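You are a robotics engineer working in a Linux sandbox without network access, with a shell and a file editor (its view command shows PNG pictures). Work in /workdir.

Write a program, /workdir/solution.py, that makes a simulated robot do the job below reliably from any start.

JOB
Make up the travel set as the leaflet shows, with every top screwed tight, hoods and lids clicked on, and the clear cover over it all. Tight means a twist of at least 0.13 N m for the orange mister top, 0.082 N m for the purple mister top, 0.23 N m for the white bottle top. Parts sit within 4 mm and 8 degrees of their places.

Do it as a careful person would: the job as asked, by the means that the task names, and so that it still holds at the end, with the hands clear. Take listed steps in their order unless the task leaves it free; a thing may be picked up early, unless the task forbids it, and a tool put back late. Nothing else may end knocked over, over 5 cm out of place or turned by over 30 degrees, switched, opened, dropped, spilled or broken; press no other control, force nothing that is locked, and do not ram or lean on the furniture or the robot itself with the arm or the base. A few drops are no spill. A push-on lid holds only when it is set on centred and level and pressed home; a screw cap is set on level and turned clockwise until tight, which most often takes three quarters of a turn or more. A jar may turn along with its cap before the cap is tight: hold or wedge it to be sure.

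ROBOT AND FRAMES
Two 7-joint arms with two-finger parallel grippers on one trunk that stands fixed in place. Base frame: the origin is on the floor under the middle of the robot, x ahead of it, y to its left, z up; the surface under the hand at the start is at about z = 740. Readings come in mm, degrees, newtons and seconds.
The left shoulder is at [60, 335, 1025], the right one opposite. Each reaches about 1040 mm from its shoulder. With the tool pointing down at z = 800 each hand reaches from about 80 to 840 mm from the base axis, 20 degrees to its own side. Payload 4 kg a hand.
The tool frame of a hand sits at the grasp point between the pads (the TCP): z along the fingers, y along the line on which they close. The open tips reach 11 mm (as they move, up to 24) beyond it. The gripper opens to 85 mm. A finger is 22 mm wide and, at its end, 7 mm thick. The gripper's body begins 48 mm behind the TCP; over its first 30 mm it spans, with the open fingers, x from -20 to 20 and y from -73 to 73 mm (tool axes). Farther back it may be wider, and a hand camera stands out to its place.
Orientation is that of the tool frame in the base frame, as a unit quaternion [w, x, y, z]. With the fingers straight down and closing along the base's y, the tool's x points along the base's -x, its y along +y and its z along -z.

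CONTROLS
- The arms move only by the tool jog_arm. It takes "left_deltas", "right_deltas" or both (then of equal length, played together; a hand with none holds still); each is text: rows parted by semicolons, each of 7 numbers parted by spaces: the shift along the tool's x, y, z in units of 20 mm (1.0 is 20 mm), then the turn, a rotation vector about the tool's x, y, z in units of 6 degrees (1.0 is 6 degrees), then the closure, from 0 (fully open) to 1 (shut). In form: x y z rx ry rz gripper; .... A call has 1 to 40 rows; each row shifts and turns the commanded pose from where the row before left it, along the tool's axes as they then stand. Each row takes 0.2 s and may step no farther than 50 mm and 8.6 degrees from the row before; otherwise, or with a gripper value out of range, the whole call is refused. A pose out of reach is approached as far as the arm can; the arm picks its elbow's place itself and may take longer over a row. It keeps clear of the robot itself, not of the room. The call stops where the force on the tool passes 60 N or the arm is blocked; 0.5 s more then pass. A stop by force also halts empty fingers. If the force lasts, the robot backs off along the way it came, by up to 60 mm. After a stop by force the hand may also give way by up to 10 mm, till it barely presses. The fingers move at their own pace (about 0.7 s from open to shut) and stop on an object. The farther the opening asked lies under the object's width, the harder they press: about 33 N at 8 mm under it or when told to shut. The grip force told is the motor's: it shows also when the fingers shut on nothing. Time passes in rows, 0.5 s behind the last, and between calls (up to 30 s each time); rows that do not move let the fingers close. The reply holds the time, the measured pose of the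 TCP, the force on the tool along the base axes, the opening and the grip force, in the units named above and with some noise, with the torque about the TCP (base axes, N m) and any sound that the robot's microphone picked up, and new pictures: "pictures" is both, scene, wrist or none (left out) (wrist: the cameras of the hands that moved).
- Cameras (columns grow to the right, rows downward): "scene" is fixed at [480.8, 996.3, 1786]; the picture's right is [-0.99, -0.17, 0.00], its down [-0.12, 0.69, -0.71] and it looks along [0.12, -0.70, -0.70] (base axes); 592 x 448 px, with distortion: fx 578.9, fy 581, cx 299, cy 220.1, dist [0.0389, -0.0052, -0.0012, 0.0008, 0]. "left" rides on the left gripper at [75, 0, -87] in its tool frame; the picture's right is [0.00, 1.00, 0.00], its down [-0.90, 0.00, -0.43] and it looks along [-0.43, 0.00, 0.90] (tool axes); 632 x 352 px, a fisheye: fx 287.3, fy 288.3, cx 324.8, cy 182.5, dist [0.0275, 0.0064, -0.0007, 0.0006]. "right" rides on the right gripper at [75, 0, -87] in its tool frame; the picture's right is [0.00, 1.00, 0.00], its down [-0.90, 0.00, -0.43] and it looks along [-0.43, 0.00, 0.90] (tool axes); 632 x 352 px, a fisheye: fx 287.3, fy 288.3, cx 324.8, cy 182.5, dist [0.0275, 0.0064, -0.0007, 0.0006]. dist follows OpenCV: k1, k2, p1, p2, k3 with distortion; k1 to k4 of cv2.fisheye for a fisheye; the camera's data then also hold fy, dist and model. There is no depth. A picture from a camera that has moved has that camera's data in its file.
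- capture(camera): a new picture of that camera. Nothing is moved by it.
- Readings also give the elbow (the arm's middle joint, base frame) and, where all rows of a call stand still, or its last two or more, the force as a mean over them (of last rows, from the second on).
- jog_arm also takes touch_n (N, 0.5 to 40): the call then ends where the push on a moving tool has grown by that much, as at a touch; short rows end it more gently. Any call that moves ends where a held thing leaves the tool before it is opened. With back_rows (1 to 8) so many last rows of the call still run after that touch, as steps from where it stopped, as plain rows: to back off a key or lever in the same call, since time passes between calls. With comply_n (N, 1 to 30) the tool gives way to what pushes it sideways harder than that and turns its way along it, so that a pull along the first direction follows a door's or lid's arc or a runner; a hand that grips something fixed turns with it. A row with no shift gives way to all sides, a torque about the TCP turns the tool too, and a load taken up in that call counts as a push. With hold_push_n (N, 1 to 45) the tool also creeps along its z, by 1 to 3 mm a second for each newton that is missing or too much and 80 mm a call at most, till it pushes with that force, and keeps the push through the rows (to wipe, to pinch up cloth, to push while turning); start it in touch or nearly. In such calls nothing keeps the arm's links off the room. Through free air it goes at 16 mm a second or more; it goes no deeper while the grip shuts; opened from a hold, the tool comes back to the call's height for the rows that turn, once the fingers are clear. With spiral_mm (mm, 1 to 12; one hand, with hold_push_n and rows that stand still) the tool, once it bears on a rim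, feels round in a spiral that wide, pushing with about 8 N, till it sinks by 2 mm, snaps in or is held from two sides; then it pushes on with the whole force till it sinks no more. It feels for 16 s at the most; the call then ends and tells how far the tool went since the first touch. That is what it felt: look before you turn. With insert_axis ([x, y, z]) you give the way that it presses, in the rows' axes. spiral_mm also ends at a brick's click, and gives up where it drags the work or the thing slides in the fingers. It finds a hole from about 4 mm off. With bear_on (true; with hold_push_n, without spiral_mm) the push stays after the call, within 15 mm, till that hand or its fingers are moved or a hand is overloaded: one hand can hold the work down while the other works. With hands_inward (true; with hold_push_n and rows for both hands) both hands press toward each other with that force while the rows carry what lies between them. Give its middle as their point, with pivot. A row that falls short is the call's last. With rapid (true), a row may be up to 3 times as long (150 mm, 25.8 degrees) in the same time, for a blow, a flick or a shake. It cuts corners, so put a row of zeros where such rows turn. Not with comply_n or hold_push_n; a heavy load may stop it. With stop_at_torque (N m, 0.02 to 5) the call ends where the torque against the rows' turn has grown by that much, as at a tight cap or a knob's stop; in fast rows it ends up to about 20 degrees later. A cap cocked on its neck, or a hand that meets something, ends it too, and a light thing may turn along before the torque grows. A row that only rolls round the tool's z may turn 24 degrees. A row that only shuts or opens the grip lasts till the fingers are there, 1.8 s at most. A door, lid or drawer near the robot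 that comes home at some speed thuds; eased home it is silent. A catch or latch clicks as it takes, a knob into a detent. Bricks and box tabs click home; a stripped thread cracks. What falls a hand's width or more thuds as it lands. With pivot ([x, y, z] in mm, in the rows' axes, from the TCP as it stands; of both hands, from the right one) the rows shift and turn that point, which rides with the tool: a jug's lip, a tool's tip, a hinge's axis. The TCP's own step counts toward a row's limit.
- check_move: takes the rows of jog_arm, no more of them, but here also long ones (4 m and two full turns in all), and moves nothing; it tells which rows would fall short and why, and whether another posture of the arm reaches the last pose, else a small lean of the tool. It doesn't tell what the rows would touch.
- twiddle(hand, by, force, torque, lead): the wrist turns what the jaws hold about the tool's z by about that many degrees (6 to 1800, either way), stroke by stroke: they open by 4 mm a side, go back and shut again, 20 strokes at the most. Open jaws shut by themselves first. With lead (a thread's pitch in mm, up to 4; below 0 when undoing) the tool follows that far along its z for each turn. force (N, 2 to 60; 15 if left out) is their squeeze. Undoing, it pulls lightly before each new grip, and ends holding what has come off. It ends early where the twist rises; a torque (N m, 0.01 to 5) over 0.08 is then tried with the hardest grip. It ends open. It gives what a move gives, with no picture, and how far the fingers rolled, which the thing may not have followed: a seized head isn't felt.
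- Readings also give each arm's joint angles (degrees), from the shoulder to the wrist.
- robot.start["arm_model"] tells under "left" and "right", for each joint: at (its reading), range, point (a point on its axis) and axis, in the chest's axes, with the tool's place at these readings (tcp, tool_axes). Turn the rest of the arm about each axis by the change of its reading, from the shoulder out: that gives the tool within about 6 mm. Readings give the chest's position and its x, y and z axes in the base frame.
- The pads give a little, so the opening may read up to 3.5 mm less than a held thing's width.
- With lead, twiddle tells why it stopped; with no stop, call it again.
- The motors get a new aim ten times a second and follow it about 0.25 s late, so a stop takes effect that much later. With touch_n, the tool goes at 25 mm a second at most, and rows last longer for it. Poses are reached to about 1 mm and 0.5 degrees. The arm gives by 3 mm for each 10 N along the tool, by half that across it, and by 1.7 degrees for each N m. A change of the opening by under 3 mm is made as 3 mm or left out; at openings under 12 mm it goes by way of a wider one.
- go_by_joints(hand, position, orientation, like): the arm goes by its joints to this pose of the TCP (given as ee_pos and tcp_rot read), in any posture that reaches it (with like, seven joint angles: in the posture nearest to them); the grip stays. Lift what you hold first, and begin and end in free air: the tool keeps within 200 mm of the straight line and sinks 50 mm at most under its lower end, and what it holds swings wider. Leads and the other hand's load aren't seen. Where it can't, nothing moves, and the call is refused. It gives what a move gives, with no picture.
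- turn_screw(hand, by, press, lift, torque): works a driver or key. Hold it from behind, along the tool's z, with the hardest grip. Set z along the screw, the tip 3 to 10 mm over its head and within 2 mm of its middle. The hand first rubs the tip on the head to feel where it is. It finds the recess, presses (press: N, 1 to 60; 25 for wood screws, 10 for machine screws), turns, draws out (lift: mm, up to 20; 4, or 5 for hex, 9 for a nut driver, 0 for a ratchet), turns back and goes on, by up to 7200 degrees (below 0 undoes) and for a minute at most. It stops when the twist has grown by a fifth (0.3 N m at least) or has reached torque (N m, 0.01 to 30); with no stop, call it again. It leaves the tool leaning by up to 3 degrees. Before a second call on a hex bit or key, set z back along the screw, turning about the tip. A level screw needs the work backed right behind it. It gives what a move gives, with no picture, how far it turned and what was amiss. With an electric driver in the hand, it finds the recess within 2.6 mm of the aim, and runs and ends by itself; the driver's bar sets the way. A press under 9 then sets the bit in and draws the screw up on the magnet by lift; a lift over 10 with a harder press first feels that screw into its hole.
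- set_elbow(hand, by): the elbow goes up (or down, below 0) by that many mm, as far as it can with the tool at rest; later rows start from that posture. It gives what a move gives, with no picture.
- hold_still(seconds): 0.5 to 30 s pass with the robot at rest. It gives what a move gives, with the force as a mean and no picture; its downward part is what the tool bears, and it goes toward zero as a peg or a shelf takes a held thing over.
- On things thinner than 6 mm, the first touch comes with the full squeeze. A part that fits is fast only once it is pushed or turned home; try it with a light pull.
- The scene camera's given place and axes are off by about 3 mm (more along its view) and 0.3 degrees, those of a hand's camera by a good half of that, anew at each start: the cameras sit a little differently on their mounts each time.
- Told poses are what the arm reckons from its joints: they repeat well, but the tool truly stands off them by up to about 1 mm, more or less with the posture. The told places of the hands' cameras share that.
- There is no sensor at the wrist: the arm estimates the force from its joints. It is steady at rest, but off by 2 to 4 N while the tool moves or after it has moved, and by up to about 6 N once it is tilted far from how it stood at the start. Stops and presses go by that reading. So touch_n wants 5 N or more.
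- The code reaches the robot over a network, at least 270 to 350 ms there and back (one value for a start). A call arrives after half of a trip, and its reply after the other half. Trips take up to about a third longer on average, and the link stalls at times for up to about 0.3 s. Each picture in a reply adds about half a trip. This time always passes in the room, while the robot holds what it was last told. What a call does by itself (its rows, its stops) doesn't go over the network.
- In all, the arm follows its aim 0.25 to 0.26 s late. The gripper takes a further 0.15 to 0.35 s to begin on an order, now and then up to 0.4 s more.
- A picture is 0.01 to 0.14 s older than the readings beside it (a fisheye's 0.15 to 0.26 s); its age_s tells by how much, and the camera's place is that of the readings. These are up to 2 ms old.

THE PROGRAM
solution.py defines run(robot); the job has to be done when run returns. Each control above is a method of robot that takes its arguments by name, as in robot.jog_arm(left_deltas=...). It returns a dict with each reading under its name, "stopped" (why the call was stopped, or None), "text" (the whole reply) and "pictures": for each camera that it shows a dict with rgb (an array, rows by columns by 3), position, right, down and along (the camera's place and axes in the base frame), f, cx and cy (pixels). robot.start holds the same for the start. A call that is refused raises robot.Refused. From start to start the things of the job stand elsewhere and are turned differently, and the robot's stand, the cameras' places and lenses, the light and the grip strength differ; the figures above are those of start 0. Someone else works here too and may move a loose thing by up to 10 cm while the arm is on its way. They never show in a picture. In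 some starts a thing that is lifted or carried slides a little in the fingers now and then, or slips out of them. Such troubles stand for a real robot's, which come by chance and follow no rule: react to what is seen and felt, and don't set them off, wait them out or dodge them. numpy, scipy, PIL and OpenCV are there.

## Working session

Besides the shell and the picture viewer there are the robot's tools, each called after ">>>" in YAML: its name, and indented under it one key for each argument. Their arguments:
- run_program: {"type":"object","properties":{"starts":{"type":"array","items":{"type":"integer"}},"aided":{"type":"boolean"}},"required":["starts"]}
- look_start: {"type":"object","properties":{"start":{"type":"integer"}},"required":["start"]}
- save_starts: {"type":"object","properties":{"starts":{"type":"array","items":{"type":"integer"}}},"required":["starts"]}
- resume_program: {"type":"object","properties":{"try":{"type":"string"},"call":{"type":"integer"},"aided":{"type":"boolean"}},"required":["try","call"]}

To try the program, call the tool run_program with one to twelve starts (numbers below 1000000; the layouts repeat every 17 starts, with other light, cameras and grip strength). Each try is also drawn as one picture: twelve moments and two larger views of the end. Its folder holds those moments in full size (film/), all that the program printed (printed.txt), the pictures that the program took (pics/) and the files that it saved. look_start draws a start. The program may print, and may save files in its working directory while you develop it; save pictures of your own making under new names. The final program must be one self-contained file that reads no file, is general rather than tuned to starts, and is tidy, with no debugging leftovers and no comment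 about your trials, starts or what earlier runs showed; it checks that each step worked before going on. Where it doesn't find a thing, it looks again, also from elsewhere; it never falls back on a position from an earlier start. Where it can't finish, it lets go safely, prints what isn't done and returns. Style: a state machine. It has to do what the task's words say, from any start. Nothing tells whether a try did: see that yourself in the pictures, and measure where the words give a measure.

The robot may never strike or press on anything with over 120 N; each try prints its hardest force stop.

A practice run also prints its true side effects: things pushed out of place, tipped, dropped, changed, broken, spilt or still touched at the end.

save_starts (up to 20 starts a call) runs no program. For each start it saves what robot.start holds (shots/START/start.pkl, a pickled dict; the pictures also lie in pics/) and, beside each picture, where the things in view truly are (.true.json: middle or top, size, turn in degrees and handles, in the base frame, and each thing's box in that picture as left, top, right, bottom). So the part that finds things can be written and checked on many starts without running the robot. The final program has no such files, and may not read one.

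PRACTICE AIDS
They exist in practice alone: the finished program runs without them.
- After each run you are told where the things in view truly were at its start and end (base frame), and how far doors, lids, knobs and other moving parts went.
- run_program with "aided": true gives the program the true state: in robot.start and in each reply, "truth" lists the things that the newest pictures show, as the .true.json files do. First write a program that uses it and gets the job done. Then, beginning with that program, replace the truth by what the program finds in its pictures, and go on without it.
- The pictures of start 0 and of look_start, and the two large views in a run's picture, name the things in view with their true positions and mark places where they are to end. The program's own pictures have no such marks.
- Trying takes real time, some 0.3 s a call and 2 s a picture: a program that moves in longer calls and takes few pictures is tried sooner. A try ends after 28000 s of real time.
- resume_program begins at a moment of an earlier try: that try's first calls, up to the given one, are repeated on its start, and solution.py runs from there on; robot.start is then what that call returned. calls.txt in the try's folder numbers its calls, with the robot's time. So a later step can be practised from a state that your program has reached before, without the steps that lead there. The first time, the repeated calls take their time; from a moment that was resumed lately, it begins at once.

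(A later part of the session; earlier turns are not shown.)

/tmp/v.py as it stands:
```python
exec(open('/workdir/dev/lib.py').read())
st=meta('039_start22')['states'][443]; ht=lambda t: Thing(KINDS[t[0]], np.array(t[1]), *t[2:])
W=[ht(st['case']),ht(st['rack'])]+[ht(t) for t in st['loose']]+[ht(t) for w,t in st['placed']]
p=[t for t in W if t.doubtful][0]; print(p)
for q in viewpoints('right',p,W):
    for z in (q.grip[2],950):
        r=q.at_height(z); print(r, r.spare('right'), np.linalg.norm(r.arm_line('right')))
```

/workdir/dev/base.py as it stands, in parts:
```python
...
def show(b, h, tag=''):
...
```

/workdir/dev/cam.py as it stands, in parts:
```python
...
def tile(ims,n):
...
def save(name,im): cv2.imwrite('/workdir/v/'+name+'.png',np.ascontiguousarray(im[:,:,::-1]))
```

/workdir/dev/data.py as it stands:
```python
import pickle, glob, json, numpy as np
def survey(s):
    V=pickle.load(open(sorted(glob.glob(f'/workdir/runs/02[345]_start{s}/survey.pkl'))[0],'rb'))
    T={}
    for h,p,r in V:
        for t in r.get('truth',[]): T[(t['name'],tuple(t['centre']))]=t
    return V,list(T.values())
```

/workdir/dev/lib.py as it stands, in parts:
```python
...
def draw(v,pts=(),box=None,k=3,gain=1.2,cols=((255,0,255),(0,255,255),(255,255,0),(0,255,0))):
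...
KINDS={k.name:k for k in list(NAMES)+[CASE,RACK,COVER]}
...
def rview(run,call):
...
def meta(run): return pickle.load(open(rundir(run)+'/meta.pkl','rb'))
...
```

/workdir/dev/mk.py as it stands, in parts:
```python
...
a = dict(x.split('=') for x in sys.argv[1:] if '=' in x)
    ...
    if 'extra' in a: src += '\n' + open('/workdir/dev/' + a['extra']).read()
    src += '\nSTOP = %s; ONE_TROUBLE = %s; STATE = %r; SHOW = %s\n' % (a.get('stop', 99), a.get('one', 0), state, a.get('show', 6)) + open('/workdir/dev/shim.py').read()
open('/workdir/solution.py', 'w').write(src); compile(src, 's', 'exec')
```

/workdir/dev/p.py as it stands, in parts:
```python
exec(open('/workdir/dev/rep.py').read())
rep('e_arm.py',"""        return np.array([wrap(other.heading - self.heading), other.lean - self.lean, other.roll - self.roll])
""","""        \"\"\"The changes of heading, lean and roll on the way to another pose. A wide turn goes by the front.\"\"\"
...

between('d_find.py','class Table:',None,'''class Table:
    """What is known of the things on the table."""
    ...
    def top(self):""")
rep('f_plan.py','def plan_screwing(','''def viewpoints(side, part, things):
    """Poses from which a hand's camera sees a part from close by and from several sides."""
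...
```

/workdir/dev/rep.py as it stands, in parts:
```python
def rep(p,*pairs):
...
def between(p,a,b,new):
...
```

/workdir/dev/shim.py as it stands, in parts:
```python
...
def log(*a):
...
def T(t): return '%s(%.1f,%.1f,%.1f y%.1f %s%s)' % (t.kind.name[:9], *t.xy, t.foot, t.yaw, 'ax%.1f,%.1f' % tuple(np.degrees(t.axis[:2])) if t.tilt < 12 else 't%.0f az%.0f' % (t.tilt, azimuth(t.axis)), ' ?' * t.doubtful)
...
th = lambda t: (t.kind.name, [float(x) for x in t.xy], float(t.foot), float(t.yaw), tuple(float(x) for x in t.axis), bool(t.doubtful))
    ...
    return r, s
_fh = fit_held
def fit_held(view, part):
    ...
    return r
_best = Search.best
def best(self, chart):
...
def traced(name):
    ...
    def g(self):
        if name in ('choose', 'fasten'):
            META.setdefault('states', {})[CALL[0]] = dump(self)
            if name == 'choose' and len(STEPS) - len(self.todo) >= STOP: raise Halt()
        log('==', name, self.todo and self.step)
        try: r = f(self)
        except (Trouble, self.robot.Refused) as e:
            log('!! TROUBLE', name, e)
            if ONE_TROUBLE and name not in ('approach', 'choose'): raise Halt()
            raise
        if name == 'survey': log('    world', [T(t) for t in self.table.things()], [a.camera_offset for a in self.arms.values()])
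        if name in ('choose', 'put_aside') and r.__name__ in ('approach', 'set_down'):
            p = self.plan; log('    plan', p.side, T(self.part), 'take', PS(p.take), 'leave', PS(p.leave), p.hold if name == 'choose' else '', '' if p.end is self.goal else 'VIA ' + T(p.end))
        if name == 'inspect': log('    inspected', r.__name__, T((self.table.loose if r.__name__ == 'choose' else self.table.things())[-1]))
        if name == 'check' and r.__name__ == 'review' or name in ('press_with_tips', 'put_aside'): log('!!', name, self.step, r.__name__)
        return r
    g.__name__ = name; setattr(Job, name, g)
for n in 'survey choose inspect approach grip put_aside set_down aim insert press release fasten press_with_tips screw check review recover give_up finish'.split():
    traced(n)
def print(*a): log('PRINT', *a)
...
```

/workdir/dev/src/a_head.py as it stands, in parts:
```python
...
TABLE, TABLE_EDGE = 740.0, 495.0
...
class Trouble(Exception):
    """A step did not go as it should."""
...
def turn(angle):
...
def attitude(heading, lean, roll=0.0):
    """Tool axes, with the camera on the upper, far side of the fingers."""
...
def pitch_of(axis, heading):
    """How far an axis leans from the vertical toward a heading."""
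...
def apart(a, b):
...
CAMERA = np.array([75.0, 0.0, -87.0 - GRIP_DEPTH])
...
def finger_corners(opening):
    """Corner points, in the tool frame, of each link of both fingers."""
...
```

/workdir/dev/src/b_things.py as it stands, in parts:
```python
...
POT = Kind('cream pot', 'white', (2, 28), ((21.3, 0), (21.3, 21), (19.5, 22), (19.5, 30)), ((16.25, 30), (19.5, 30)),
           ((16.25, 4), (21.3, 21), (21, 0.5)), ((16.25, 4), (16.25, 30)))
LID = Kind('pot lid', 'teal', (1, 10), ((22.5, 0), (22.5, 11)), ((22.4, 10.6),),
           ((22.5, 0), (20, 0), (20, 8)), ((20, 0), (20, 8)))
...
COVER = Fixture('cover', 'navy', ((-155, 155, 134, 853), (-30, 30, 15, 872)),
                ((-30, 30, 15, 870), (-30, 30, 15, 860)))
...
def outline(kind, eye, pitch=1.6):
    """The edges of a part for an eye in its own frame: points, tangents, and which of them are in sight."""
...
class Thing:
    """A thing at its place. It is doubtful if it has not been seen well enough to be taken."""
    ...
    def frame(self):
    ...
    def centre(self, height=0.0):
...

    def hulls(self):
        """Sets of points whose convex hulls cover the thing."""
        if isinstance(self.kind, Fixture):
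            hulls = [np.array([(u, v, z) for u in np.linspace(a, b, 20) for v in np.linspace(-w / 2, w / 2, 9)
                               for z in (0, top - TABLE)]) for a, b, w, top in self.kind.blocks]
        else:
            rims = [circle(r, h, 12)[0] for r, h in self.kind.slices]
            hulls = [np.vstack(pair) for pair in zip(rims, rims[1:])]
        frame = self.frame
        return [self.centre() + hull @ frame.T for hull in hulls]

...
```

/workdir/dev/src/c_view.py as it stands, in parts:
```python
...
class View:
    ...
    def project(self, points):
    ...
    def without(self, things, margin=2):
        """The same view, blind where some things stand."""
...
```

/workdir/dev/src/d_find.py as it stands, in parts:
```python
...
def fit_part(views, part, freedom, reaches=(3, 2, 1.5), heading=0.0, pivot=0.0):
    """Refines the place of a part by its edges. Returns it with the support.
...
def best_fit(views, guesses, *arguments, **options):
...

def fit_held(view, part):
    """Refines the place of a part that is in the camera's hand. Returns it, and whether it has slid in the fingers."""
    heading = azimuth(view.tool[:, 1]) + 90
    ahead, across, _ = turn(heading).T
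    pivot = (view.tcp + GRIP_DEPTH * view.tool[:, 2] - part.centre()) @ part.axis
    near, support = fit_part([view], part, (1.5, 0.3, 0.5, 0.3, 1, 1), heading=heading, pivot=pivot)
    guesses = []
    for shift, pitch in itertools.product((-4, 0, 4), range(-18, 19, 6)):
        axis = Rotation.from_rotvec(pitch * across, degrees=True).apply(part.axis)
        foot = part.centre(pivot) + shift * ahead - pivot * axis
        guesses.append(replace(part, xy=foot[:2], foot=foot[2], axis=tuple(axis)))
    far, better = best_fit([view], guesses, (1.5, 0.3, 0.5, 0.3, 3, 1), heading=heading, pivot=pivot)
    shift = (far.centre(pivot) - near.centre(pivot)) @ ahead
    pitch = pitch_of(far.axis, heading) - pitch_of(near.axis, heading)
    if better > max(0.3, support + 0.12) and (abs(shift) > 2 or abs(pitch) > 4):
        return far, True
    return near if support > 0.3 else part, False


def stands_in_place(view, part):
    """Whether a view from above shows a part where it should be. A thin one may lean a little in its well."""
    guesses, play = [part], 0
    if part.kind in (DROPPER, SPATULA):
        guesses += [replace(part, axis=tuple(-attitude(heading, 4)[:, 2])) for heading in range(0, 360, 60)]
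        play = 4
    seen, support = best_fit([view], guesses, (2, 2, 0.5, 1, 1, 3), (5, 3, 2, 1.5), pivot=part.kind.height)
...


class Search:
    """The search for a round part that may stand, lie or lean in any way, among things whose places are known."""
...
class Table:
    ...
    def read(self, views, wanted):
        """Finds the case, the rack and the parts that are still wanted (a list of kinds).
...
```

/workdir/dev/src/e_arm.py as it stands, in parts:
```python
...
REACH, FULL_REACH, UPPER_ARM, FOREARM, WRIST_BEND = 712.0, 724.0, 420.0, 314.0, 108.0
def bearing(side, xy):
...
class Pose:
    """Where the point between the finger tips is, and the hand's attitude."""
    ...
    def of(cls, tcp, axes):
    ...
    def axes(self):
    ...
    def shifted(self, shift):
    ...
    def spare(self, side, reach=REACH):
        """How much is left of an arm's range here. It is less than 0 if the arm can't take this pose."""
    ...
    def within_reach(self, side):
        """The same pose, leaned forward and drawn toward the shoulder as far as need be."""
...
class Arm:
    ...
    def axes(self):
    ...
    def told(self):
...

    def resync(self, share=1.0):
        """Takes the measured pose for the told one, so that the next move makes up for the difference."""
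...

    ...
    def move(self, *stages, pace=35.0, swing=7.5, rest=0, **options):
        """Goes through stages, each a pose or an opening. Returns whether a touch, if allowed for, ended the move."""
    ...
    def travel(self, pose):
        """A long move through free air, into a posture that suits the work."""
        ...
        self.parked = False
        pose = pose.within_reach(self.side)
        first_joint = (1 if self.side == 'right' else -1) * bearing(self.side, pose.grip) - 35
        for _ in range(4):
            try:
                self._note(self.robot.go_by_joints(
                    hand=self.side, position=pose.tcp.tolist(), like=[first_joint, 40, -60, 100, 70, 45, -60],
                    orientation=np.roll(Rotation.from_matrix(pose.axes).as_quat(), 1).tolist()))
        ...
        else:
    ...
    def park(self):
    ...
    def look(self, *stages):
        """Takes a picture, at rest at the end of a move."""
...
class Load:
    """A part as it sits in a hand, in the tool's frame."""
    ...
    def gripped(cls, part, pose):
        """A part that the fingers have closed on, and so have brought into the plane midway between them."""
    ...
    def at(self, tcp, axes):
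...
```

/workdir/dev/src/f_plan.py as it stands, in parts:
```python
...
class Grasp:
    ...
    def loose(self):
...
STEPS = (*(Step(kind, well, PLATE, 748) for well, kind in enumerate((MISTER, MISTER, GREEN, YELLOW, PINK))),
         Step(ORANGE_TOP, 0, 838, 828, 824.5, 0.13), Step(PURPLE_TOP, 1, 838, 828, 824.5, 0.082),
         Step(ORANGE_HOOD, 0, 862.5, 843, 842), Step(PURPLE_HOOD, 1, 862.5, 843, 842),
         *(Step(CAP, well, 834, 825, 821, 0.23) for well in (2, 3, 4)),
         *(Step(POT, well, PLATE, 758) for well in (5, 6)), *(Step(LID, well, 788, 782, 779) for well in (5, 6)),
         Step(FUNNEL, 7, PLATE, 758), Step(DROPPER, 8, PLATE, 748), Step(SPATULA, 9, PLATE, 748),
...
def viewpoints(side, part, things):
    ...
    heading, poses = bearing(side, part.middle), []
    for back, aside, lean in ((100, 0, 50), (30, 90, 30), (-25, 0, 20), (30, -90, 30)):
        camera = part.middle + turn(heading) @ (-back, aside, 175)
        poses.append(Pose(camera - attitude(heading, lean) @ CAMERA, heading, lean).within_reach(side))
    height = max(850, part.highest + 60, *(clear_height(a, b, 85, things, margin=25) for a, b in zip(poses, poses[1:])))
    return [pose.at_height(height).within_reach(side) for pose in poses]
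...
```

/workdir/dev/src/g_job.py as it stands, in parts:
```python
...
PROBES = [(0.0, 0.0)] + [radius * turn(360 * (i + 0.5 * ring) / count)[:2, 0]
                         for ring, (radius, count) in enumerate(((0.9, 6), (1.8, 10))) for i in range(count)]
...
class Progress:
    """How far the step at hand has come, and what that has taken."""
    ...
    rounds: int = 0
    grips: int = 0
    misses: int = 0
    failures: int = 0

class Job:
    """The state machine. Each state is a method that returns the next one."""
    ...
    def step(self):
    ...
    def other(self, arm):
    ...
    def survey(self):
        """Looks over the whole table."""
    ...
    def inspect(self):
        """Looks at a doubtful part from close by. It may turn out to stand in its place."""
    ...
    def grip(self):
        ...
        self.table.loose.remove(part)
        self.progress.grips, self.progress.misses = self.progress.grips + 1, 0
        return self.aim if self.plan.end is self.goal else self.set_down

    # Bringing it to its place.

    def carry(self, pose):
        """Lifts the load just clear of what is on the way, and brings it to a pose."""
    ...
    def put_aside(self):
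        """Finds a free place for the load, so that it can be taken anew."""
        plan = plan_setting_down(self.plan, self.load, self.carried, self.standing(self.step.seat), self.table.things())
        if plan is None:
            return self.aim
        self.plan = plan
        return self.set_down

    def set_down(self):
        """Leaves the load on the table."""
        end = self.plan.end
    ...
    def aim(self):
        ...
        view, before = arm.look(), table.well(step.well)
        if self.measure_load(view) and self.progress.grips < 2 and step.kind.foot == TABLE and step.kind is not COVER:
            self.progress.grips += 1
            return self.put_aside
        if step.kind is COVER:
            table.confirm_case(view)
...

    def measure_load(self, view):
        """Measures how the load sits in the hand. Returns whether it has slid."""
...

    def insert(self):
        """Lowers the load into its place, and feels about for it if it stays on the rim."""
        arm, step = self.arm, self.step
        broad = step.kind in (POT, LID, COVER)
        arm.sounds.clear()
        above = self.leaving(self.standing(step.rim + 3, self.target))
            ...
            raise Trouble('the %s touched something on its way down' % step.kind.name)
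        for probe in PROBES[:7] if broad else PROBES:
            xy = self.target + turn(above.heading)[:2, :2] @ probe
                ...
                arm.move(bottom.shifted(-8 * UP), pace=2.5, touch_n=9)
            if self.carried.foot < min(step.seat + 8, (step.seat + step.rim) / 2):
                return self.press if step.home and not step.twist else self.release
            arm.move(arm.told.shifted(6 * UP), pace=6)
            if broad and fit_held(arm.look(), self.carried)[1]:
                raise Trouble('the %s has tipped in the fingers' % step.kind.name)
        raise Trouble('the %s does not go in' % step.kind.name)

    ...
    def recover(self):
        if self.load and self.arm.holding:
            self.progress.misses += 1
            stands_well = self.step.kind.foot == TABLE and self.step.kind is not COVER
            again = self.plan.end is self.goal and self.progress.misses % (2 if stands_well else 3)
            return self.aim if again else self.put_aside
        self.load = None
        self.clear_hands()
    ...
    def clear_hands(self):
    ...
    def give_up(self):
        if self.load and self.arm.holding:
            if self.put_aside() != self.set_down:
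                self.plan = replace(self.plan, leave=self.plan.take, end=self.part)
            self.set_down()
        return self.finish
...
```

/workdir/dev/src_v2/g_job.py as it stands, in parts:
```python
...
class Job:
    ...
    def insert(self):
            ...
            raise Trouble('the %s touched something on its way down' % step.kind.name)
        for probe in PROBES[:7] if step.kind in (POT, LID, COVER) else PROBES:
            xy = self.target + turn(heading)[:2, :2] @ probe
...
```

```bash
cd /workdir; python - <<'EOF'
exec(open('/workdir/dev/rep.py').read())
between('d_find.py','def fit_held(','def stands_in_place','''def fit_swung(views, part, pivot, heading):
    """Finds a part that may have swung about the point at which fingers with some heading hold it."""
    ahead, across, _ = turn(heading).T
    guesses = []
    for pitch, shift, drop in itertools.product(range(-27, 28, 3), (-3, 0, 3), (0, 5)):
        axis = Rotation.from_rotvec(pitch * across, degrees=True).apply(part.axis)
        foot = part.centre(pivot) + shift * ahead - (pivot + drop) * axis
        guesses.append(replace(part, xy=foot[:2], foot=foot[2], axis=tuple(axis)))
    return best_fit(views, guesses, (2, 1.5, 2, 0.5, 2, 1), heading=heading, pivot=pivot)


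''')
rep('e_arm.py','''    def resync(self, share=1.0):''','''    def hulls(self):
        """Sets of points whose convex hulls cover the fingers."""
        return [self.tcp + corners @ self.axes.T for corners in finger_corners(self.opening)]

    def resync(self, share=1.0):''',
'''        pose = pose.within_reach(self.side)
        first_joint = (1 if self.side == 'right' else -1) * bearing(self.side, pose.grip) - 35
        for _ in range(4):
            try:
''','''        first_joint = (1 if self.side == 'right' else -1) * bearing(self.side, pose.grip) - 35
        for lean in np.linspace(pose.lean, 20, 4):
            pose = replace(pose, lean=lean).within_reach(self.side)
            try:
''')
rep('f_plan.py','''    for back, aside, lean in ((100, 0, 50), (30, 90, 30), (-25, 0, 20), (30, -90, 30)):
        camera = part.middle + turn(heading) @ (-back, aside, 175)
        poses.append(Pose(camera - attitude(heading, lean) @ CAMERA, heading, lean).within_reach(side))
''','''    for farthest, aside in ((100, 0), (25, 90), (-25, 0), (25, -90)):
        for back in range(farthest, farthest - 76, -15):
            camera, lean = part.middle + turn(heading) @ (-back, aside, 175), 25 + back / 4
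            pose = Pose(camera - attitude(heading, lean) @ CAMERA, heading, lean).within_reach(side)
            if pose.spare(side, FULL_REACH) > 0:
                break
        poses.append(pose)
''')
rep('g_job.py','''        if self.measure_load(view) and self.progress.grips < 2 and step.kind.foot == TABLE and step.kind is not COVER:
            self.progress.grips += 1
            return self.put_aside
''','''        if not arm.holding:
            raise Trouble('the %s has left the fingers' % step.kind.name)
        part, support = fit_part([view], self.carried, (1.5, 0.3, 0.5, 0.3, 1, 1),
                                 heading=arm.pose.heading, pivot=self.plan.hold.height)
        if support > 0.3:
            self.load = Load(part, view.tcp, view.tool)
''',
'''        self.progress.grips, self.progress.misses = self.progress.grips + 1, 0
''','',
'''    grips: int = 0
    misses: int = 0
''','',
'''        broad = step.kind in (POT, LID, COVER)
''','',
'''PROBES[:7] if broad else PROBES''','''PROBES[:7] if step.kind in (POT, LID, COVER) else PROBES''',
'''min(step.seat + 8, (step.seat + step.rim) / 2)''','''step.seat + 3''',
'''            if broad and fit_held(arm.look(), self.carried)[1]:
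                raise Trouble('the %s has tipped in the fingers' % step.kind.name)
''','',
'''            self.progress.misses += 1
            stands_well = self.step.kind.foot == TABLE and self.step.kind is not COVER
            again = self.plan.end is self.goal and self.progress.misses % (2 if stands_well else 3)
            return self.aim if again else self.put_aside
''','''            return self.put_aside if self.step.kind.foot == TABLE else self.show
''',
'''        if plan is None:
            return self.aim
        self.plan = plan
        return self.set_down
''','''        self.plan = plan or self.plan
        return self.deliver
''',
'''        return self.aim if self.plan.end is self.goal else self.set_down

    # Bringing it to its place.
''','''        return self.deliver

    # Bringing it to its place.

    def deliver(self):
        return self.aim if self.plan.end is self.goal else self.set_down
''',
'''            if self.put_aside() != self.set_down:
''','''            self.put_aside()
            if self.plan.end is self.goal:
''',
'''        """Finds a free place for the load, so that it can be taken anew."""''','''        """Finds a free place for a load that may have slid in the fingers, so that it can be taken anew."""''',
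'''    def set_down(self):
''','''    def show(self):
        """Holds a long part that may have slid in the fingers up to the other hand's camera, which sees it from the side."""
        arm, viewer = self.arm, self.other(self.arm)
        inward = 1 if arm.side == 'right' else -1
        viewer.park()
        shown = Pose(np.array([600.0, 0.0, 980.0]), 25 * inward, arm.told.lean)
        self.carry(shown)
        sights = [Pose(shown.grip + turn(heading) @ (-85, 0, -30), heading, 70) for heading in (-55 * inward, -80 * inward)]
        away = sights[0].shifted(-150 * sights[0].ahead)
        viewer.travel(away)
        views = [viewer.look(85, pose).without([arm]) for pose in sights]
        viewer.move(away)
        viewer.park()
        part, support = fit_swung(views, self.carried, self.plan.hold.height, shown.heading)
        if support > 0.3:
            self.load = Load.gripped(part, arm.pose)
        return self.deliver

    def set_down(self):
''')
between('g_job.py','    def measure_load(self, view):','    def insert(self):','')
s=open('/workdir/dev/shim.py').read()
i=s.index('_fh = fit_held'); j=s.index('_best = Search.best'); s=s[:i]+s[j:]
s=s.replace("grip put_aside set_down","grip put_aside show set_down").replace("r.__name__ in ('approach', 'set_down')","r.__name__ in ('approach', 'deliver')").replace("('press_with_tips', 'put_aside')","('press_with_tips', 'put_aside', 'show')")
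open('/workdir/dev/shim.py','w').write(s)
EOF
cat > dev/x4.py <<'EOF'
# experiment: side view of long parts; inspection of standing parts
def myrun(self):
    self.survey(); self.progress.failures = 1
    for i in (0, 1): 
        self.todo = list(STEPS[i:]); state = self.choose
        while state.__name__ != 'done': state = state()
        self.progress = Progress(failures=1)
    for i in (5, 6, 17, 18):
        self.todo = [STEPS[i]]; self.progress = Progress(failures=1)
        try:
            state = self.choose
            while state.__name__ != 'deliver': state = state()
            before = self.load; self.show(); a, b = before.at(self.arm.tcp, self.arm.axes), self.carried
            log('!! SIDE', self.step.kind.name[:6], 'pitch %.1f' % (pitch_of(b.axis, self.arm.pose.heading) - pitch_of(a.axis, self.arm.pose.heading)), (turn(self.arm.pose.heading).T @ (b.centre(self.plan.hold.height) - a.centre(self.plan.hold.height))).round(1))
            META.setdefault('sides', []).append(([c for c in META if isinstance(c, int)][-2:], th(a), self.plan.hold.height, self.arm.tcp, self.arm.axes, self.arm.opening))
            state = self.deliver
            while state.__name__ not in ('done', 'screw'): state = state()
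        except (Trouble, self.robot.Refused) as e:
            log('!! skip', self.step, e); self.load = None; self.clear_hands()
    for part in list(self.table.loose):
        if part.kind is COVER: continue
        self.todo = [s for s in STEPS if s.kind is part.kind][:1]; self.part = part; self.progress = Progress(failures=1)
        try:
            self.inspect(); f = self.table.loose[-1]
            if not f.in_order or apart(f.xy, part.xy) > 4: log('!! INSP', T(part), T(f))
        except (Trouble, self.robot.Refused) as e: log('!! INSP', T(part), e)
Job.run = myrun
EOF
python dev/mk.py extra=x4.py show=12; python /tmp/v.py | cut -c1-200 | tail -8
```

```text
Pose(grip=array([ 520.29, -311.89,  850.  ]), heading=2.873881596416573, lean=31.25, roll=0.0) 21.143738890795134 310.57186944539757
Pose(grip=array([ 520.29, -311.89,  950.  ]), heading=2.873881596416573, lean=31.25, roll=0.0) 111.12789109998926 355.5639455499946
Pose(grip=array([ 515.78, -222.01,  850.  ]), heading=2.873881596416573, lean=31.25, roll=0.0) 46.69895961199484 323.3494798059974
Pose(grip=array([ 515.78, -222.01,  950.  ]), heading=2.873881596416573, lean=31.25, roll=0.0) 133.55495874564053 366.77747937282027
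Pose(grip=array([ 543.82, -310.71,  850.  ]), heading=2.873881596416573, lean=18.75, roll=0.0) 204.9386650833145 402.46933254165725
Pose(grip=array([ 543.82, -310.71,  950.  ]), heading=2.873881596416573, lean=18.75, roll=0.0) 267.17512326415203 444.82487673584797
Pose(grip=array([ 524.8 , -401.78,  850.  ]), heading=2.873881596416573, lean=31.25, roll=0.0) 46.69895961199484 323.3494798059974
Pose(grip=array([ 524.8 , -401.78,  950.  ]), heading=2.873881596416573, lean=31.25, roll=0.0) 133.55495874564053 366.77747937282027
```

>>> run_program:
  starts: [3,18,19,22,24,25]
  aided: true

```text
start 3: the program ran to its end; ended at 646 s after 238 calls; force stops 0; side effects: none; picture: runs/040_start3/film.png
truly, at the start (base frame, mm): travel case middle [731.0, 25.0, 755.0], turned -87.0 degrees; mister bottle middle [708.0, -186.0, 785.0], turned -92.0 degrees; mister bottle middle [617.0, -233.0, 785.0], turned -125.0 degrees; green squeeze bottle middle [590.0, 23.0, 783.0], turned -90.0 degrees; yellow squeeze bottle middle [576.0, -127.0, 783.0], turned -101.0 degrees; pink squeeze bottle middle [558.0, -54.0, 783.0], turned -63.0 degrees; cream pot middle [565.0, 207.0, 755.0], turned -110.0 degrees; cream pot middle [586.0, 112.0, 755.0], turned -86.0 degrees; travel funnel middle [561.0, 304.0, 767.0], turned -74.0 degrees; dropper middle [773.0, -372.0, 788.0], turned -99.0 degrees; cream spatula middle [781.0, -323.0, 785.0], turned -99.0 degrees; case cover middle [687.0, 430.0, 806.0], turned 4.0 degrees; orange mister top middle [792.0, -259.0, 803.0], turned -99.0 degrees; orange mister hood middle [597.0, -318.0, 752.0], turned -115.0 degrees; purple mister top middle [800.0, -205.0, 803.0], turned -99.0 degrees; purple mister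 hood middle [556.0, -374.0, 752.0], turned -121.0 degrees
truly, at the end (base frame, mm): travel case middle [731.0, 25.0, 755.0], turned -87.0 degrees; mister bottle middle [756.0, 146.0, 793.0], turned -68.0 degrees; mister bottle middle [760.0, 86.0, 793.0], turned -105.0 degrees; green squeeze bottle middle [590.0, 23.0, 783.0], turned -90.0 degrees; yellow squeeze bottle middle [576.0, -127.0, 783.0], turned -101.0 degrees; pink squeeze bottle middle [558.0, -54.0, 783.0], turned -63.0 degrees; cream pot middle [565.0, 207.0, 755.0], turned -110.0 degrees; cream pot middle [586.0, 112.0, 755.0], turned -86.0 degrees; travel funnel middle [561.0, 304.0, 767.0], turned -74.0 degrees; dropper middle [705.0, -57.0, 790.0], turned -76.0 degrees; cream spatula middle [707.0, -102.0, 787.0], turned -87.0 degrees; case cover middle [687.0, 430.0, 806.0], turned 4.0 degrees; orange mister top middle [756.0, 146.0, 813.0], turned -70.0 degrees; orange mister hood middle [597.0, -318.0, 752.0], turned -115.0 degrees; purple mister top middle [760.0, 86.0, 813.0], turned -78.0 degrees; purple mister hood middle [556.0, -374.0, 752.0], turned -121.0 degrees
left | 1 | cpu 58 |   67 !! show orange mister top at well 1 deliver |   67 !! SIDE orange pitch -1.3 [-0.7  0.   1.2] |   92 !! show purple mister top at well 2 deliver |   92 !! SIDE purple pitch 0.4 [0.8 0.  0.4] |  116 !! show dropper at well 9 deliver |  116 !! SIDE droppe pitch 0.4 [ 0.3 -0.  -0.4] |  145 !! show spatula at well 10 deliver |  145 !! SIDE spatul pitch -0.1 [ 0.7 -0.  -2.7]

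start 18: the program ran to its end; ended at 625 s after 227 calls; force stops 0; side effects: none; picture: runs/040_start18/film.png
truly, at the start (base frame, mm): travel case middle [713.0, 46.0, 755.0], turned -96.0 degrees; mister bottle middle [645.0, -159.0, 785.0], turned -83.0 degrees; mister bottle middle [616.0, -243.0, 785.0], turned -84.0 degrees; green squeeze bottle middle [571.0, 35.0, 783.0], turned -71.0 degrees; yellow squeeze bottle middle [578.0, -119.0, 783.0], turned -103.0 degrees; pink squeeze bottle middle [537.0, -49.0, 783.0], turned -62.0 degrees; cream pot middle [531.0, 207.0, 755.0], turned -91.0 degrees; cream pot middle [585.0, 116.0, 755.0], turned -109.0 degrees; travel funnel middle [586.0, 323.0, 767.0], turned -105.0 degrees; dropper middle [712.0, -365.0, 788.0], turned -94.0 degrees; cream spatula middle [715.0, -315.0, 785.0], turned -94.0 degrees; case cover middle [675.0, 445.0, 806.0], turned -3.0 degrees; orange mister top middle [719.0, -250.0, 803.0], turned -94.0 degrees; orange mister hood middle [783.0, -211.0, 752.0], turned -82.0 degrees; purple mister top middle [722.0, -195.0, 803.0], turned -94.0 degrees; purple mister hood middle [650.0, -367.0, 752.0], turned -116.0 degrees
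truly, at the end (base frame, mm): travel case middle [713.0, 46.0, 755.0], turned -96.0 degrees; mister bottle middle [756.0, 162.0, 793.0], turned -58.0 degrees; mister bottle middle [751.0, 103.0, 793.0], turned -33.0 degrees; green squeeze bottle middle [571.0, 35.0, 783.0], turned -71.0 degrees; yellow squeeze bottle middle [578.0, -119.0, 783.0], turned -103.0 degrees; pink squeeze bottle middle [537.0, -49.0, 783.0], turned -62.0 degrees; cream pot middle [531.0, 207.0, 755.0], turned -91.0 degrees; cream pot middle [585.0, 116.0, 755.0], turned -109.0 degrees; travel funnel middle [586.0, 323.0, 767.0], turned -105.0 degrees; dropper middle [614.0, -103.0, 746.0], turned -140.0 degrees; cream spatula middle [670.0, -75.0, 787.0], turned -96.0 degrees; case cover middle [675.0, 445.0, 806.0], turned -3.0 degrees; orange mister top middle [756.0, 162.0, 813.0], turned -66.0 degrees; orange mister hood middle [783.0, -211.0, 752.0], turned -82.0 degrees; purple mister top middle [751.0, 103.0, 813.0], turned -71.0 degrees; purple mister hood middle [650.0, -367.0, 752.0], turned -116.0 degrees
left | 1 | cpu 57 |   68 !! show orange mister top at well 1 deliver |   68 !! SIDE orange pitch 2.8 [-0.6  0.  -1. ] |   98 !! show purple mister top at well 2 deliver |   98 !! SIDE purple pitch 0.1 [-0.  -0.   1.4] |  117 !! TROUBLE show the right arm stopped: stopped in row 21 (right hand): the held thing left the tool; the  |  117 !! skip dropper at well 9 the right arm stopped: stopped in row 21 (right hand): the held thing left the  |  132 !! show spatula at well 10 deliver |  132 !! SIDE spatul pitch -0.2 [ 0.2 -0.  -2.5]

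start 19: the program ran to its end; ended at 936 s after 433 calls; force stops 0; side effects: none; picture: runs/040_start19/film.png
truly, at the start (base frame, mm): travel case middle [730.0, 35.0, 755.0], turned -82.0 degrees; mister bottle middle [611.0, -186.0, 785.0], turned -87.0 degrees; mister bottle middle [629.0, -254.0, 785.0], turned -85.0 degrees; green squeeze bottle middle [538.0, 29.0, 783.0], turned -101.0 degrees; yellow squeeze bottle middle [557.0, -123.0, 783.0], turned -97.0 degrees; pink squeeze bottle middle [557.0, -42.0, 783.0], turned -106.0 degrees; cream pot middle [552.0, 196.0, 755.0], turned -84.0 degrees; cream pot middle [565.0, 109.0, 755.0], turned -69.0 degrees; travel funnel middle [554.0, 273.0, 767.0], turned -87.0 degrees; dropper middle [724.0, -345.0, 788.0], turned -112.0 degrees; cream spatula middle [743.0, -299.0, 785.0], turned -112.0 degrees; case cover middle [720.0, 443.0, 806.0], turned 7.0 degrees; orange mister top middle [767.0, -238.0, 803.0], turned -112.0 degrees; orange mister hood middle [569.0, -254.0, 752.0], turned -90.0 degrees; purple mister top middle [788.0, -187.0, 803.0], turned -112.0 degrees; purple mister hood middle [654.0, -327.0, 752.0], turned -114.0 degrees
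truly, at the end (base frame, mm): travel case middle [731.0, 35.0, 755.0], turned -82.0 degrees; mister bottle middle [746.0, 158.0, 793.0], turned -63.0 degrees; mister bottle middle [754.0, 100.0, 793.0], turned -63.0 degrees; green squeeze bottle middle [538.0, 29.0, 783.0], turned -101.0 degrees; yellow squeeze bottle middle [557.0, -123.0, 783.0], turned -97.0 degrees; pink squeeze bottle middle [557.0, -42.0, 783.0], turned -106.0 degrees; cream pot middle [552.0, 196.0, 755.0], turned -84.0 degrees; cream pot middle [565.0, 109.0, 755.0], turned -69.0 degrees; travel funnel middle [554.0, 273.0, 767.0], turned -87.0 degrees; dropper middle [711.0, -48.0, 791.0], turned -86.0 degrees; cream spatula middle [718.0, -93.0, 787.0], turned -81.0 degrees; case cover middle [720.0, 443.0, 806.0], turned 7.0 degrees; orange mister top middle [746.0, 158.0, 813.0], turned -92.0 degrees; orange mister hood middle [569.0, -254.0, 752.0], turned -90.0 degrees; purple mister top middle [754.0, 100.0, 813.0], turned -91.0 degrees; purple mister hood middle [654.0, -327.0, 752.0], turned -114.0 degrees
left | 1 | cpu 61 |   70 !! show orange mister top at well 1 deliver |   70 !! SIDE orange pitch 0.2 [ 2.2  0.  -0.9] |  179 !! show purple mister top at well 2 deliver |  179 !! SIDE purple pitch 0.4 [ 1.5 -0.   0.9] |  306 !! show dropper at well 9 deliver |  306 !! SIDE droppe pitch 0.8 [ 0.4  0.  -0.9] |  338 !! show spatula at well 10 deliver |  338 !! SIDE spatul pitch -0.6 [ 0.2 -0.  -0.3] |  365 !! INSP yellow bo(558.0,-120.0,740.0 y0.0 ax0.0,0.0) yellow bo(556.0,-121.2,747.2 y0.0 ax-0.3,0.0) |  371 !! INSP pink bott(558.0,-40.0,740.0 y0.0 ax0.0,0.0) pink bott(555.8,-40.1,746.7 y0.0 ax-0.1,-0.2) |  409 !! INSP purple ho(654.0,-324.0,740.0 y0.0 ax0.0,0.0) purple ho(654.1,-324.6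,745.8 y-0.0 ax-0.8,0.3) |  415 !! INSP orange ho(568.0,-252.0,740.0 y0.0 ax0.0,0.0) orange ho(568.0,-252.2,745.7 y-0.0 ax0.1,-0.1)

start 22: the program ran to its end; ended at 671 s after 249 calls; force stops 0; side effects: none; picture: runs/040_start22/film.png
truly, at the start (base frame, mm): travel case middle [729.0, 42.0, 755.0], turned -96.0 degrees; mister bottle middle [610.0, -110.0, 785.0], turned -82.0 degrees; mister bottle middle [651.0, -228.0, 785.0], turned -65.0 degrees; green squeeze bottle middle [595.0, 80.0, 783.0], turned -96.0 degrees; yellow squeeze bottle middle [537.0, -98.0, 783.0], turned -124.0 degrees; pink squeeze bottle middle [569.0, -9.0, 783.0], turned -59.0 degrees; cream pot middle [536.0, 197.0, 755.0], turned -78.0 degrees; cream pot middle [603.0, 144.0, 755.0], turned -105.0 degrees; travel funnel middle [567.0, 276.0, 767.0], turned -86.0 degrees; dropper middle [751.0, -391.0, 788.0], turned -79.0 degrees; cream spatula middle [742.0, -342.0, 785.0], turned -79.0 degrees; case cover middle [667.0, 423.0, 806.0], turned 2.0 degrees; orange mister top middle [729.0, -278.0, 803.0], turned -79.0 degrees; orange mister hood middle [566.0, -297.0, 752.0], turned -107.0 degrees; purple mister top middle [718.0, -224.0, 803.0], turned -79.0 degrees; purple mister hood middle [635.0, -391.0, 752.0], turned -106.0 degrees
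truly, at the end (base frame, mm): travel case middle [729.0, 42.0, 755.0], turned -96.0 degrees; mister bottle middle [772.0, 159.0, 793.0], turned -73.0 degrees; mister bottle middle [765.0, 99.0, 793.0], turned -16.0 degrees; green squeeze bottle middle [595.0, 80.0, 783.0], turned -96.0 degrees; yellow squeeze bottle middle [537.0, -98.0, 783.0], turned -124.0 degrees; pink squeeze bottle middle [569.0, -9.0, 783.0], turned -59.0 degrees; cream pot middle [536.0, 197.0, 755.0], turned -78.0 degrees; cream pot middle [603.0, 144.0, 755.0], turned -105.0 degrees; travel funnel middle [567.0, 276.0, 767.0], turned -86.0 degrees; dropper middle [689.0, -36.0, 791.0], turned -49.0 degrees; cream spatula middle [685.0, -79.0, 787.0], turned -95.0 degrees; case cover middle [667.0, 423.0, 806.0], turned 2.0 degrees; orange mister top middle [772.0, 159.0, 813.0], turned -58.0 degrees; orange mister hood middle [566.0, -297.0, 752.0], turned -107.0 degrees; purple mister top middle [765.0, 99.0, 813.0], turned -57.0 degrees; purple mister hood middle [635.0, -391.0, 752.0], turned -106.0 degrees
left | 1 | cpu 58 |   73 !! show orange mister top at well 1 deliver |   73 !! SIDE orange pitch -0.3 [-1.   0.   2.4] |   96 !! show purple mister top at well 2 deliver |   96 !! SIDE purple pitch -0.2 [-0.2 -0.   2.2] |  123 !! show dropper at well 9 deliver |  123 !! SIDE droppe pitch -0.5 [-0.8  0.   0.8] |  152 !! show spatula at well 10 deliver |  152 !! SIDE spatul pitch 0.1 [0.2 0.  0.4]

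start 24: the program ran to its end; ended at 691 s after 249 calls; force stops 0; side effects: none; picture: runs/040_start24/film.png
truly, at the start (base frame, mm): travel case middle [737.0, 54.0, 755.0], turned -99.0 degrees; mister bottle middle [609.0, -158.0, 785.0], turned -94.0 degrees; mister bottle middle [626.0, -222.0, 785.0], turned -108.0 degrees; green squeeze bottle middle [598.0, 33.0, 783.0], turned -109.0 degrees; yellow squeeze bottle middle [550.0, -133.0, 783.0], turned -98.0 degrees; pink squeeze bottle middle [598.0, -47.0, 783.0], turned -108.0 degrees; cream pot middle [532.0, 190.0, 755.0], turned -97.0 degrees; cream pot middle [590.0, 99.0, 755.0], turned -82.0 degrees; travel funnel middle [543.0, 252.0, 767.0], turned -90.0 degrees; dropper middle [757.0, -338.0, 788.0], turned -74.0 degrees; cream spatula middle [744.0, -290.0, 785.0], turned -74.0 degrees; case cover middle [790.0, 397.0, 806.0], turned -1.0 degrees; orange mister top middle [726.0, -227.0, 803.0], turned -74.0 degrees; orange mister hood middle [634.0, -285.0, 752.0], turned -100.0 degrees; purple mister top middle [712.0, -174.0, 803.0], turned -74.0 degrees; purple mister hood middle [747.0, -397.0, 752.0], turned -92.0 degrees
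truly, at the end (base frame, mm): travel case middle [737.0, 54.0, 755.0], turned -99.0 degrees; mister bottle middle [787.0, 168.0, 793.0], turned -81.0 degrees; mister bottle middle [778.0, 109.0, 793.0], turned -71.0 degrees; green squeeze bottle middle [598.0, 33.0, 783.0], turned -109.0 degrees; yellow squeeze bottle middle [550.0, -133.0, 783.0], turned -98.0 degrees; pink squeeze bottle middle [598.0, -47.0, 783.0], turned -108.0 degrees; cream pot middle [532.0, 190.0, 755.0], turned -97.0 degrees; cream pot middle [590.0, 99.0, 755.0], turned -82.0 degrees; travel funnel middle [543.0, 252.0, 767.0], turned -90.0 degrees; dropper middle [695.0, -21.0, 790.0], turned -48.0 degrees; cream spatula middle [688.0, -65.0, 787.0], turned -99.0 degrees; case cover middle [790.0, 397.0, 806.0], turned -1.0 degrees; orange mister top middle [787.0, 168.0, 813.0], turned -58.0 degrees; orange mister hood middle [634.0, -285.0, 752.0], turned -100.0 degrees; purple mister top middle [778.0, 109.0, 813.0], turned -54.0 degrees; purple mister hood middle [747.0, -397.0, 752.0], turned -92.0 degrees
left | 1 | cpu 59 |   68 !! show orange mister top at well 1 deliver |   68 !! SIDE orange pitch 0.4 [0.2 0.  1.6] |  100 !! show purple mister top at well 2 deliver |  100 !! SIDE purple pitch -0.2 [-0.6 -0.  -0.7] |  127 !! show dropper at well 9 deliver |  127 !! SIDE droppe pitch -0.9 [ 0.4 -0.  -1.5] |  154 !! show spatula at well 10 deliver |  154 !! SIDE spatul pitch 0.1 [ 0.6 -0.  -5.1]

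start 25: the program ran to its end; ended at 750 s after 295 calls; force stops 0; side effects: none; picture: runs/040_start25/film.png
truly, at the start (base frame, mm): travel case middle [673.0, 38.0, 755.0], turned -91.0 degrees; mister bottle middle [674.0, -182.0, 785.0], turned -86.0 degrees; mister bottle middle [641.0, -251.0, 785.0], turned -88.0 degrees; green squeeze bottle middle [562.0, 24.0, 783.0], turned -96.0 degrees; yellow squeeze bottle middle [528.0, -110.0, 783.0], turned -79.0 degrees; pink squeeze bottle middle [558.0, -42.0, 783.0], turned -100.0 degrees; cream pot middle [561.0, 195.0, 755.0], turned -93.0 degrees; cream pot middle [531.0, 113.0, 755.0], turned -107.0 degrees; travel funnel middle [542.0, 279.0, 767.0], turned -81.0 degrees; dropper middle [760.0, -350.0, 788.0], turned -115.0 degrees; cream spatula middle [781.0, -305.0, 785.0], turned -115.0 degrees; case cover middle [743.0, 419.0, 806.0], turned -2.0 degrees; orange mister top middle [808.0, -246.0, 803.0], turned -115.0 degrees; orange mister hood middle [676.0, -304.0, 752.0], turned -69.0 degrees; purple mister top middle [831.0, -196.0, 803.0], turned -115.0 degrees; purple mister hood middle [655.0, -385.0, 752.0], turned -98.0 degrees
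truly, at the end (base frame, mm): travel case middle [673.0, 39.0, 755.0], turned -91.0 degrees; mister bottle middle [706.0, 159.0, 793.0], turned -61.0 degrees; mister bottle middle [705.0, 99.0, 793.0], turned -64.0 degrees; green squeeze bottle middle [562.0, 24.0, 783.0], turned -96.0 degrees; yellow squeeze bottle middle [528.0, -110.0, 783.0], turned -79.0 degrees; pink squeeze bottle middle [558.0, -42.0, 783.0], turned -100.0 degrees; cream pot middle [561.0, 195.0, 755.0], turned -93.0 degrees; cream pot middle [531.0, 113.0, 755.0], turned -107.0 degrees; travel funnel middle [542.0, 279.0, 767.0], turned -81.0 degrees; dropper middle [642.0, -41.0, 790.0], turned -86.0 degrees; cream spatula middle [641.0, -85.0, 787.0], turned -91.0 degrees; case cover middle [743.0, 419.0, 806.0], turned -2.0 degrees; orange mister top middle [706.0, 159.0, 813.0], turned -77.0 degrees; orange mister hood middle [676.0, -304.0, 752.0], turned -69.0 degrees; purple mister top middle [705.0, 99.0, 813.0], turned -92.0 degrees; purple mister hood middle [655.0, -385.0, 752.0], turned -98.0 degrees
left | 1 | cpu 57 |   70 !! show orange mister top at well 1 deliver |   70 !! SIDE orange pitch 0.2 [-0.9 -0.   1.9] |   94 !! show purple mister top at well 2 deliver |   94 !! SIDE purple pitch 0.3 [-0.9 -0.   1.9] |  174 !! show dropper at well 9 deliver |  174 !! SIDE droppe pitch 1.2 [ 0.4 -0.   0.5] |  199 !! show spatula at well 10 deliver |  199 !! SIDE spatul pitch 0.2 [-2.1  0.  -0.4]
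```

```bash
cd /workdir; cat > dev/t_side.py <<'EOF'
exec(open('/workdir/dev/lib.py').read())
ht=lambda t: Thing(KINDS[t[0]], np.array(t[1]), *t[2:])
class H:
    def __init__(s,tcp,axes,op): s.a=(tcp,axes,op)
    def hulls(s): return [s.a[0]+c@s.a[1].T for c in finger_corners(s.a[2])]
ims=[]
for s in (3,18,19,22,24,25):
    run='040_start%d'%s
    for calls,t,h,tcp,axes,op in meta(run)['sides']:
        V=[rview(run,c).without([H(tcp,axes,op)]) for c in calls]; t=ht(t); hd=Pose.of(tcp,axes).heading
        r,sup=fit_swung(V,t,h,hd); print(s,t.kind.name[:6],'%.2f pitch %.1f'%(sup,pitch_of(r.axis,hd)-pitch_of(t.axis,hd)),(turn(hd).T@(r.centre(h)-t.centre(h))).round(1), 'roll %.1f'%(pitch_of(r.axis,hd+90)-pitch_of(t.axis,hd+90)))
        if s in (18,19,24):
            v=V[1]; p,_,sh=outline(t.kind,(v.origin-r.centre())@r.frame,4); u=v.project(r.middle).astype(int); box=(u[0]-50,u[1]-90,u[0]+50,u[1]+70)
            ims+=[draw(v,[],box,2),draw(v,[(r.centre()+p@r.frame.T)[sh]],box,2)]
save('a',tile(ims,8))
EOF
python dev/t_side.py; for s in 18 19 25; do grep -h -A14 "== aim orange\|== aim dropper" runs/040_start$s/log.txt | grep "truth\|fit" | cut -c1-200| head -8; done
```

```text
3 orange 0.60 pitch -1.4 [-0.7  0.2  1.3] roll -0.0
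3 purple 0.67 pitch 0.4 [ 0.8 -0.2  0.4] roll -0.0
3 droppe 0.56 pitch 0.4 [ 0.3  0.1 -0.4] roll -0.1
3 spatul 0.95 pitch -0.2 [ 0.6  0.2 -2.6] roll -0.0
18 orange 0.65 pitch 2.9 [-0.5  0.  -1. ] roll 0.1
18 purple 0.70 pitch 0.1 [ 0.  -0.   1.4] roll -0.0
18 spatul 0.95 pitch -0.2 [ 0.2  0.3 -2.5] roll -0.1
19 orange 0.59 pitch 0.1 [ 2.1 -0.2 -0.8] roll -0.1
19 purple 0.62 pitch 0.4 [ 1.6 -1.7  0.9] roll 0.2
19 droppe 0.58 pitch 0.9 [ 0.4 -2.2 -1. ] roll 0.2
19 spatul 0.94 pitch -0.5 [ 0.3 -0.4 -0.3] roll 0.1
22 orange 0.69 pitch -0.3 [-1.   0.8  2.4] roll -0.2
22 purple 0.72 pitch -0.2 [-0.2  0.4  2.2] roll -0.1
22 droppe 0.53 pitch -0.5 [-0.8  0.9  0.7] roll -0.1
22 spatul 0.95 pitch 0.1 [0.2 0.8 0.4] roll -0.0
24 orange 0.72 pitch 0.1 [-0.1 -1.2  1.7] roll 0.2
24 purple 0.63 pitch -0.1 [-0.5  0.6 -0.6] roll -0.2
24 droppe 0.72 pitch -0.6 [ 0.6 -1.6 -1.7] roll 0.0
24 spatul 0.86 pitch -0.5 [ 0.1 -1.1 -4.9] roll 0.1
25 orange 0.72 pitch -0.3 [-1.4  0.8  2.4] roll -0.2
25 purple 0.75 pitch 0.5 [-0.8 -0.3  1.8] roll -0.1
25 droppe 0.62 pitch 1.2 [ 0.3 -1.9  0.5] roll 0.2
25 spatul 0.94 pitch -0.1 [-2.4  0.  -0.3] roll -0.0
  71     truth travel case [713, 46] y-96 t0 [740, 770]; orange mister [721, 138] y-66 t0 [847, 953]; purple mister [722, -195] y-94 t0 [750, 856]
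  71     fit orange mi(720.9,138.1,912.4 y-64.4 ax0.2,-0.2) -> orange mi(721.3,138.5,912.5 y-64.4 ax0.1,-0.2) top [721.35 138.3  950.5 ] s0.80
  73     truth travel case [730, 35] y-82 t0 [740, 770]; orange mister [709, 134] y-92 t0 [844, 950]; purple mister [788, -187] y-112 t0 [750, 856]
  73     fit orange mi(708.7,133.8,911.1 y-91.2 ax0.1,0.0) -> orange mi(708.7,133.8,911.1 y-91.2 ax0.1,0.0) top [708.72 133.83 949.12] s0.21
 309     truth travel case [730, 35] y-82 t0 [740, 770]; dropper [677, -62] y-87 t0 [777, 862]
 309     fit dropper(676.7,-61.8,776.3 y-86.7 ax-0.0,0.0) -> dropper(675.8,-61.0,776.3 y-86.7 ax0.1,-0.4) top [675.95 -61.68 861.34] s0.56
  73     truth travel case [673, 38] y-91 t0 [740, 770]; orange mister [674, 133] y-77 t1 [842, 948]; purple mister [831, -196] y-115 t0 [750, 856]
  73     fit orange mi(672.5,132.3,911.3 y-72.6 ax-0.2,-0.0) -> orange mi(673.2,132.9,911.3 y-72.6 ax-0.1,0.1) top [673.15 132.95 949.27] s0.74
 177     truth travel case [673, 39] y-91 t0 [740, 770]; dropper [611, -57] y-86 t1 [775, 861]
 177     fit dropper(610.9,-57.3,775.9 y-82.3 ax-0.1,0.1) -> dropper(611.1,-56.4,775.9 y-82.3 ax-0.2,-0.3) top [610.88 -56.81 860.94] s0.76
```

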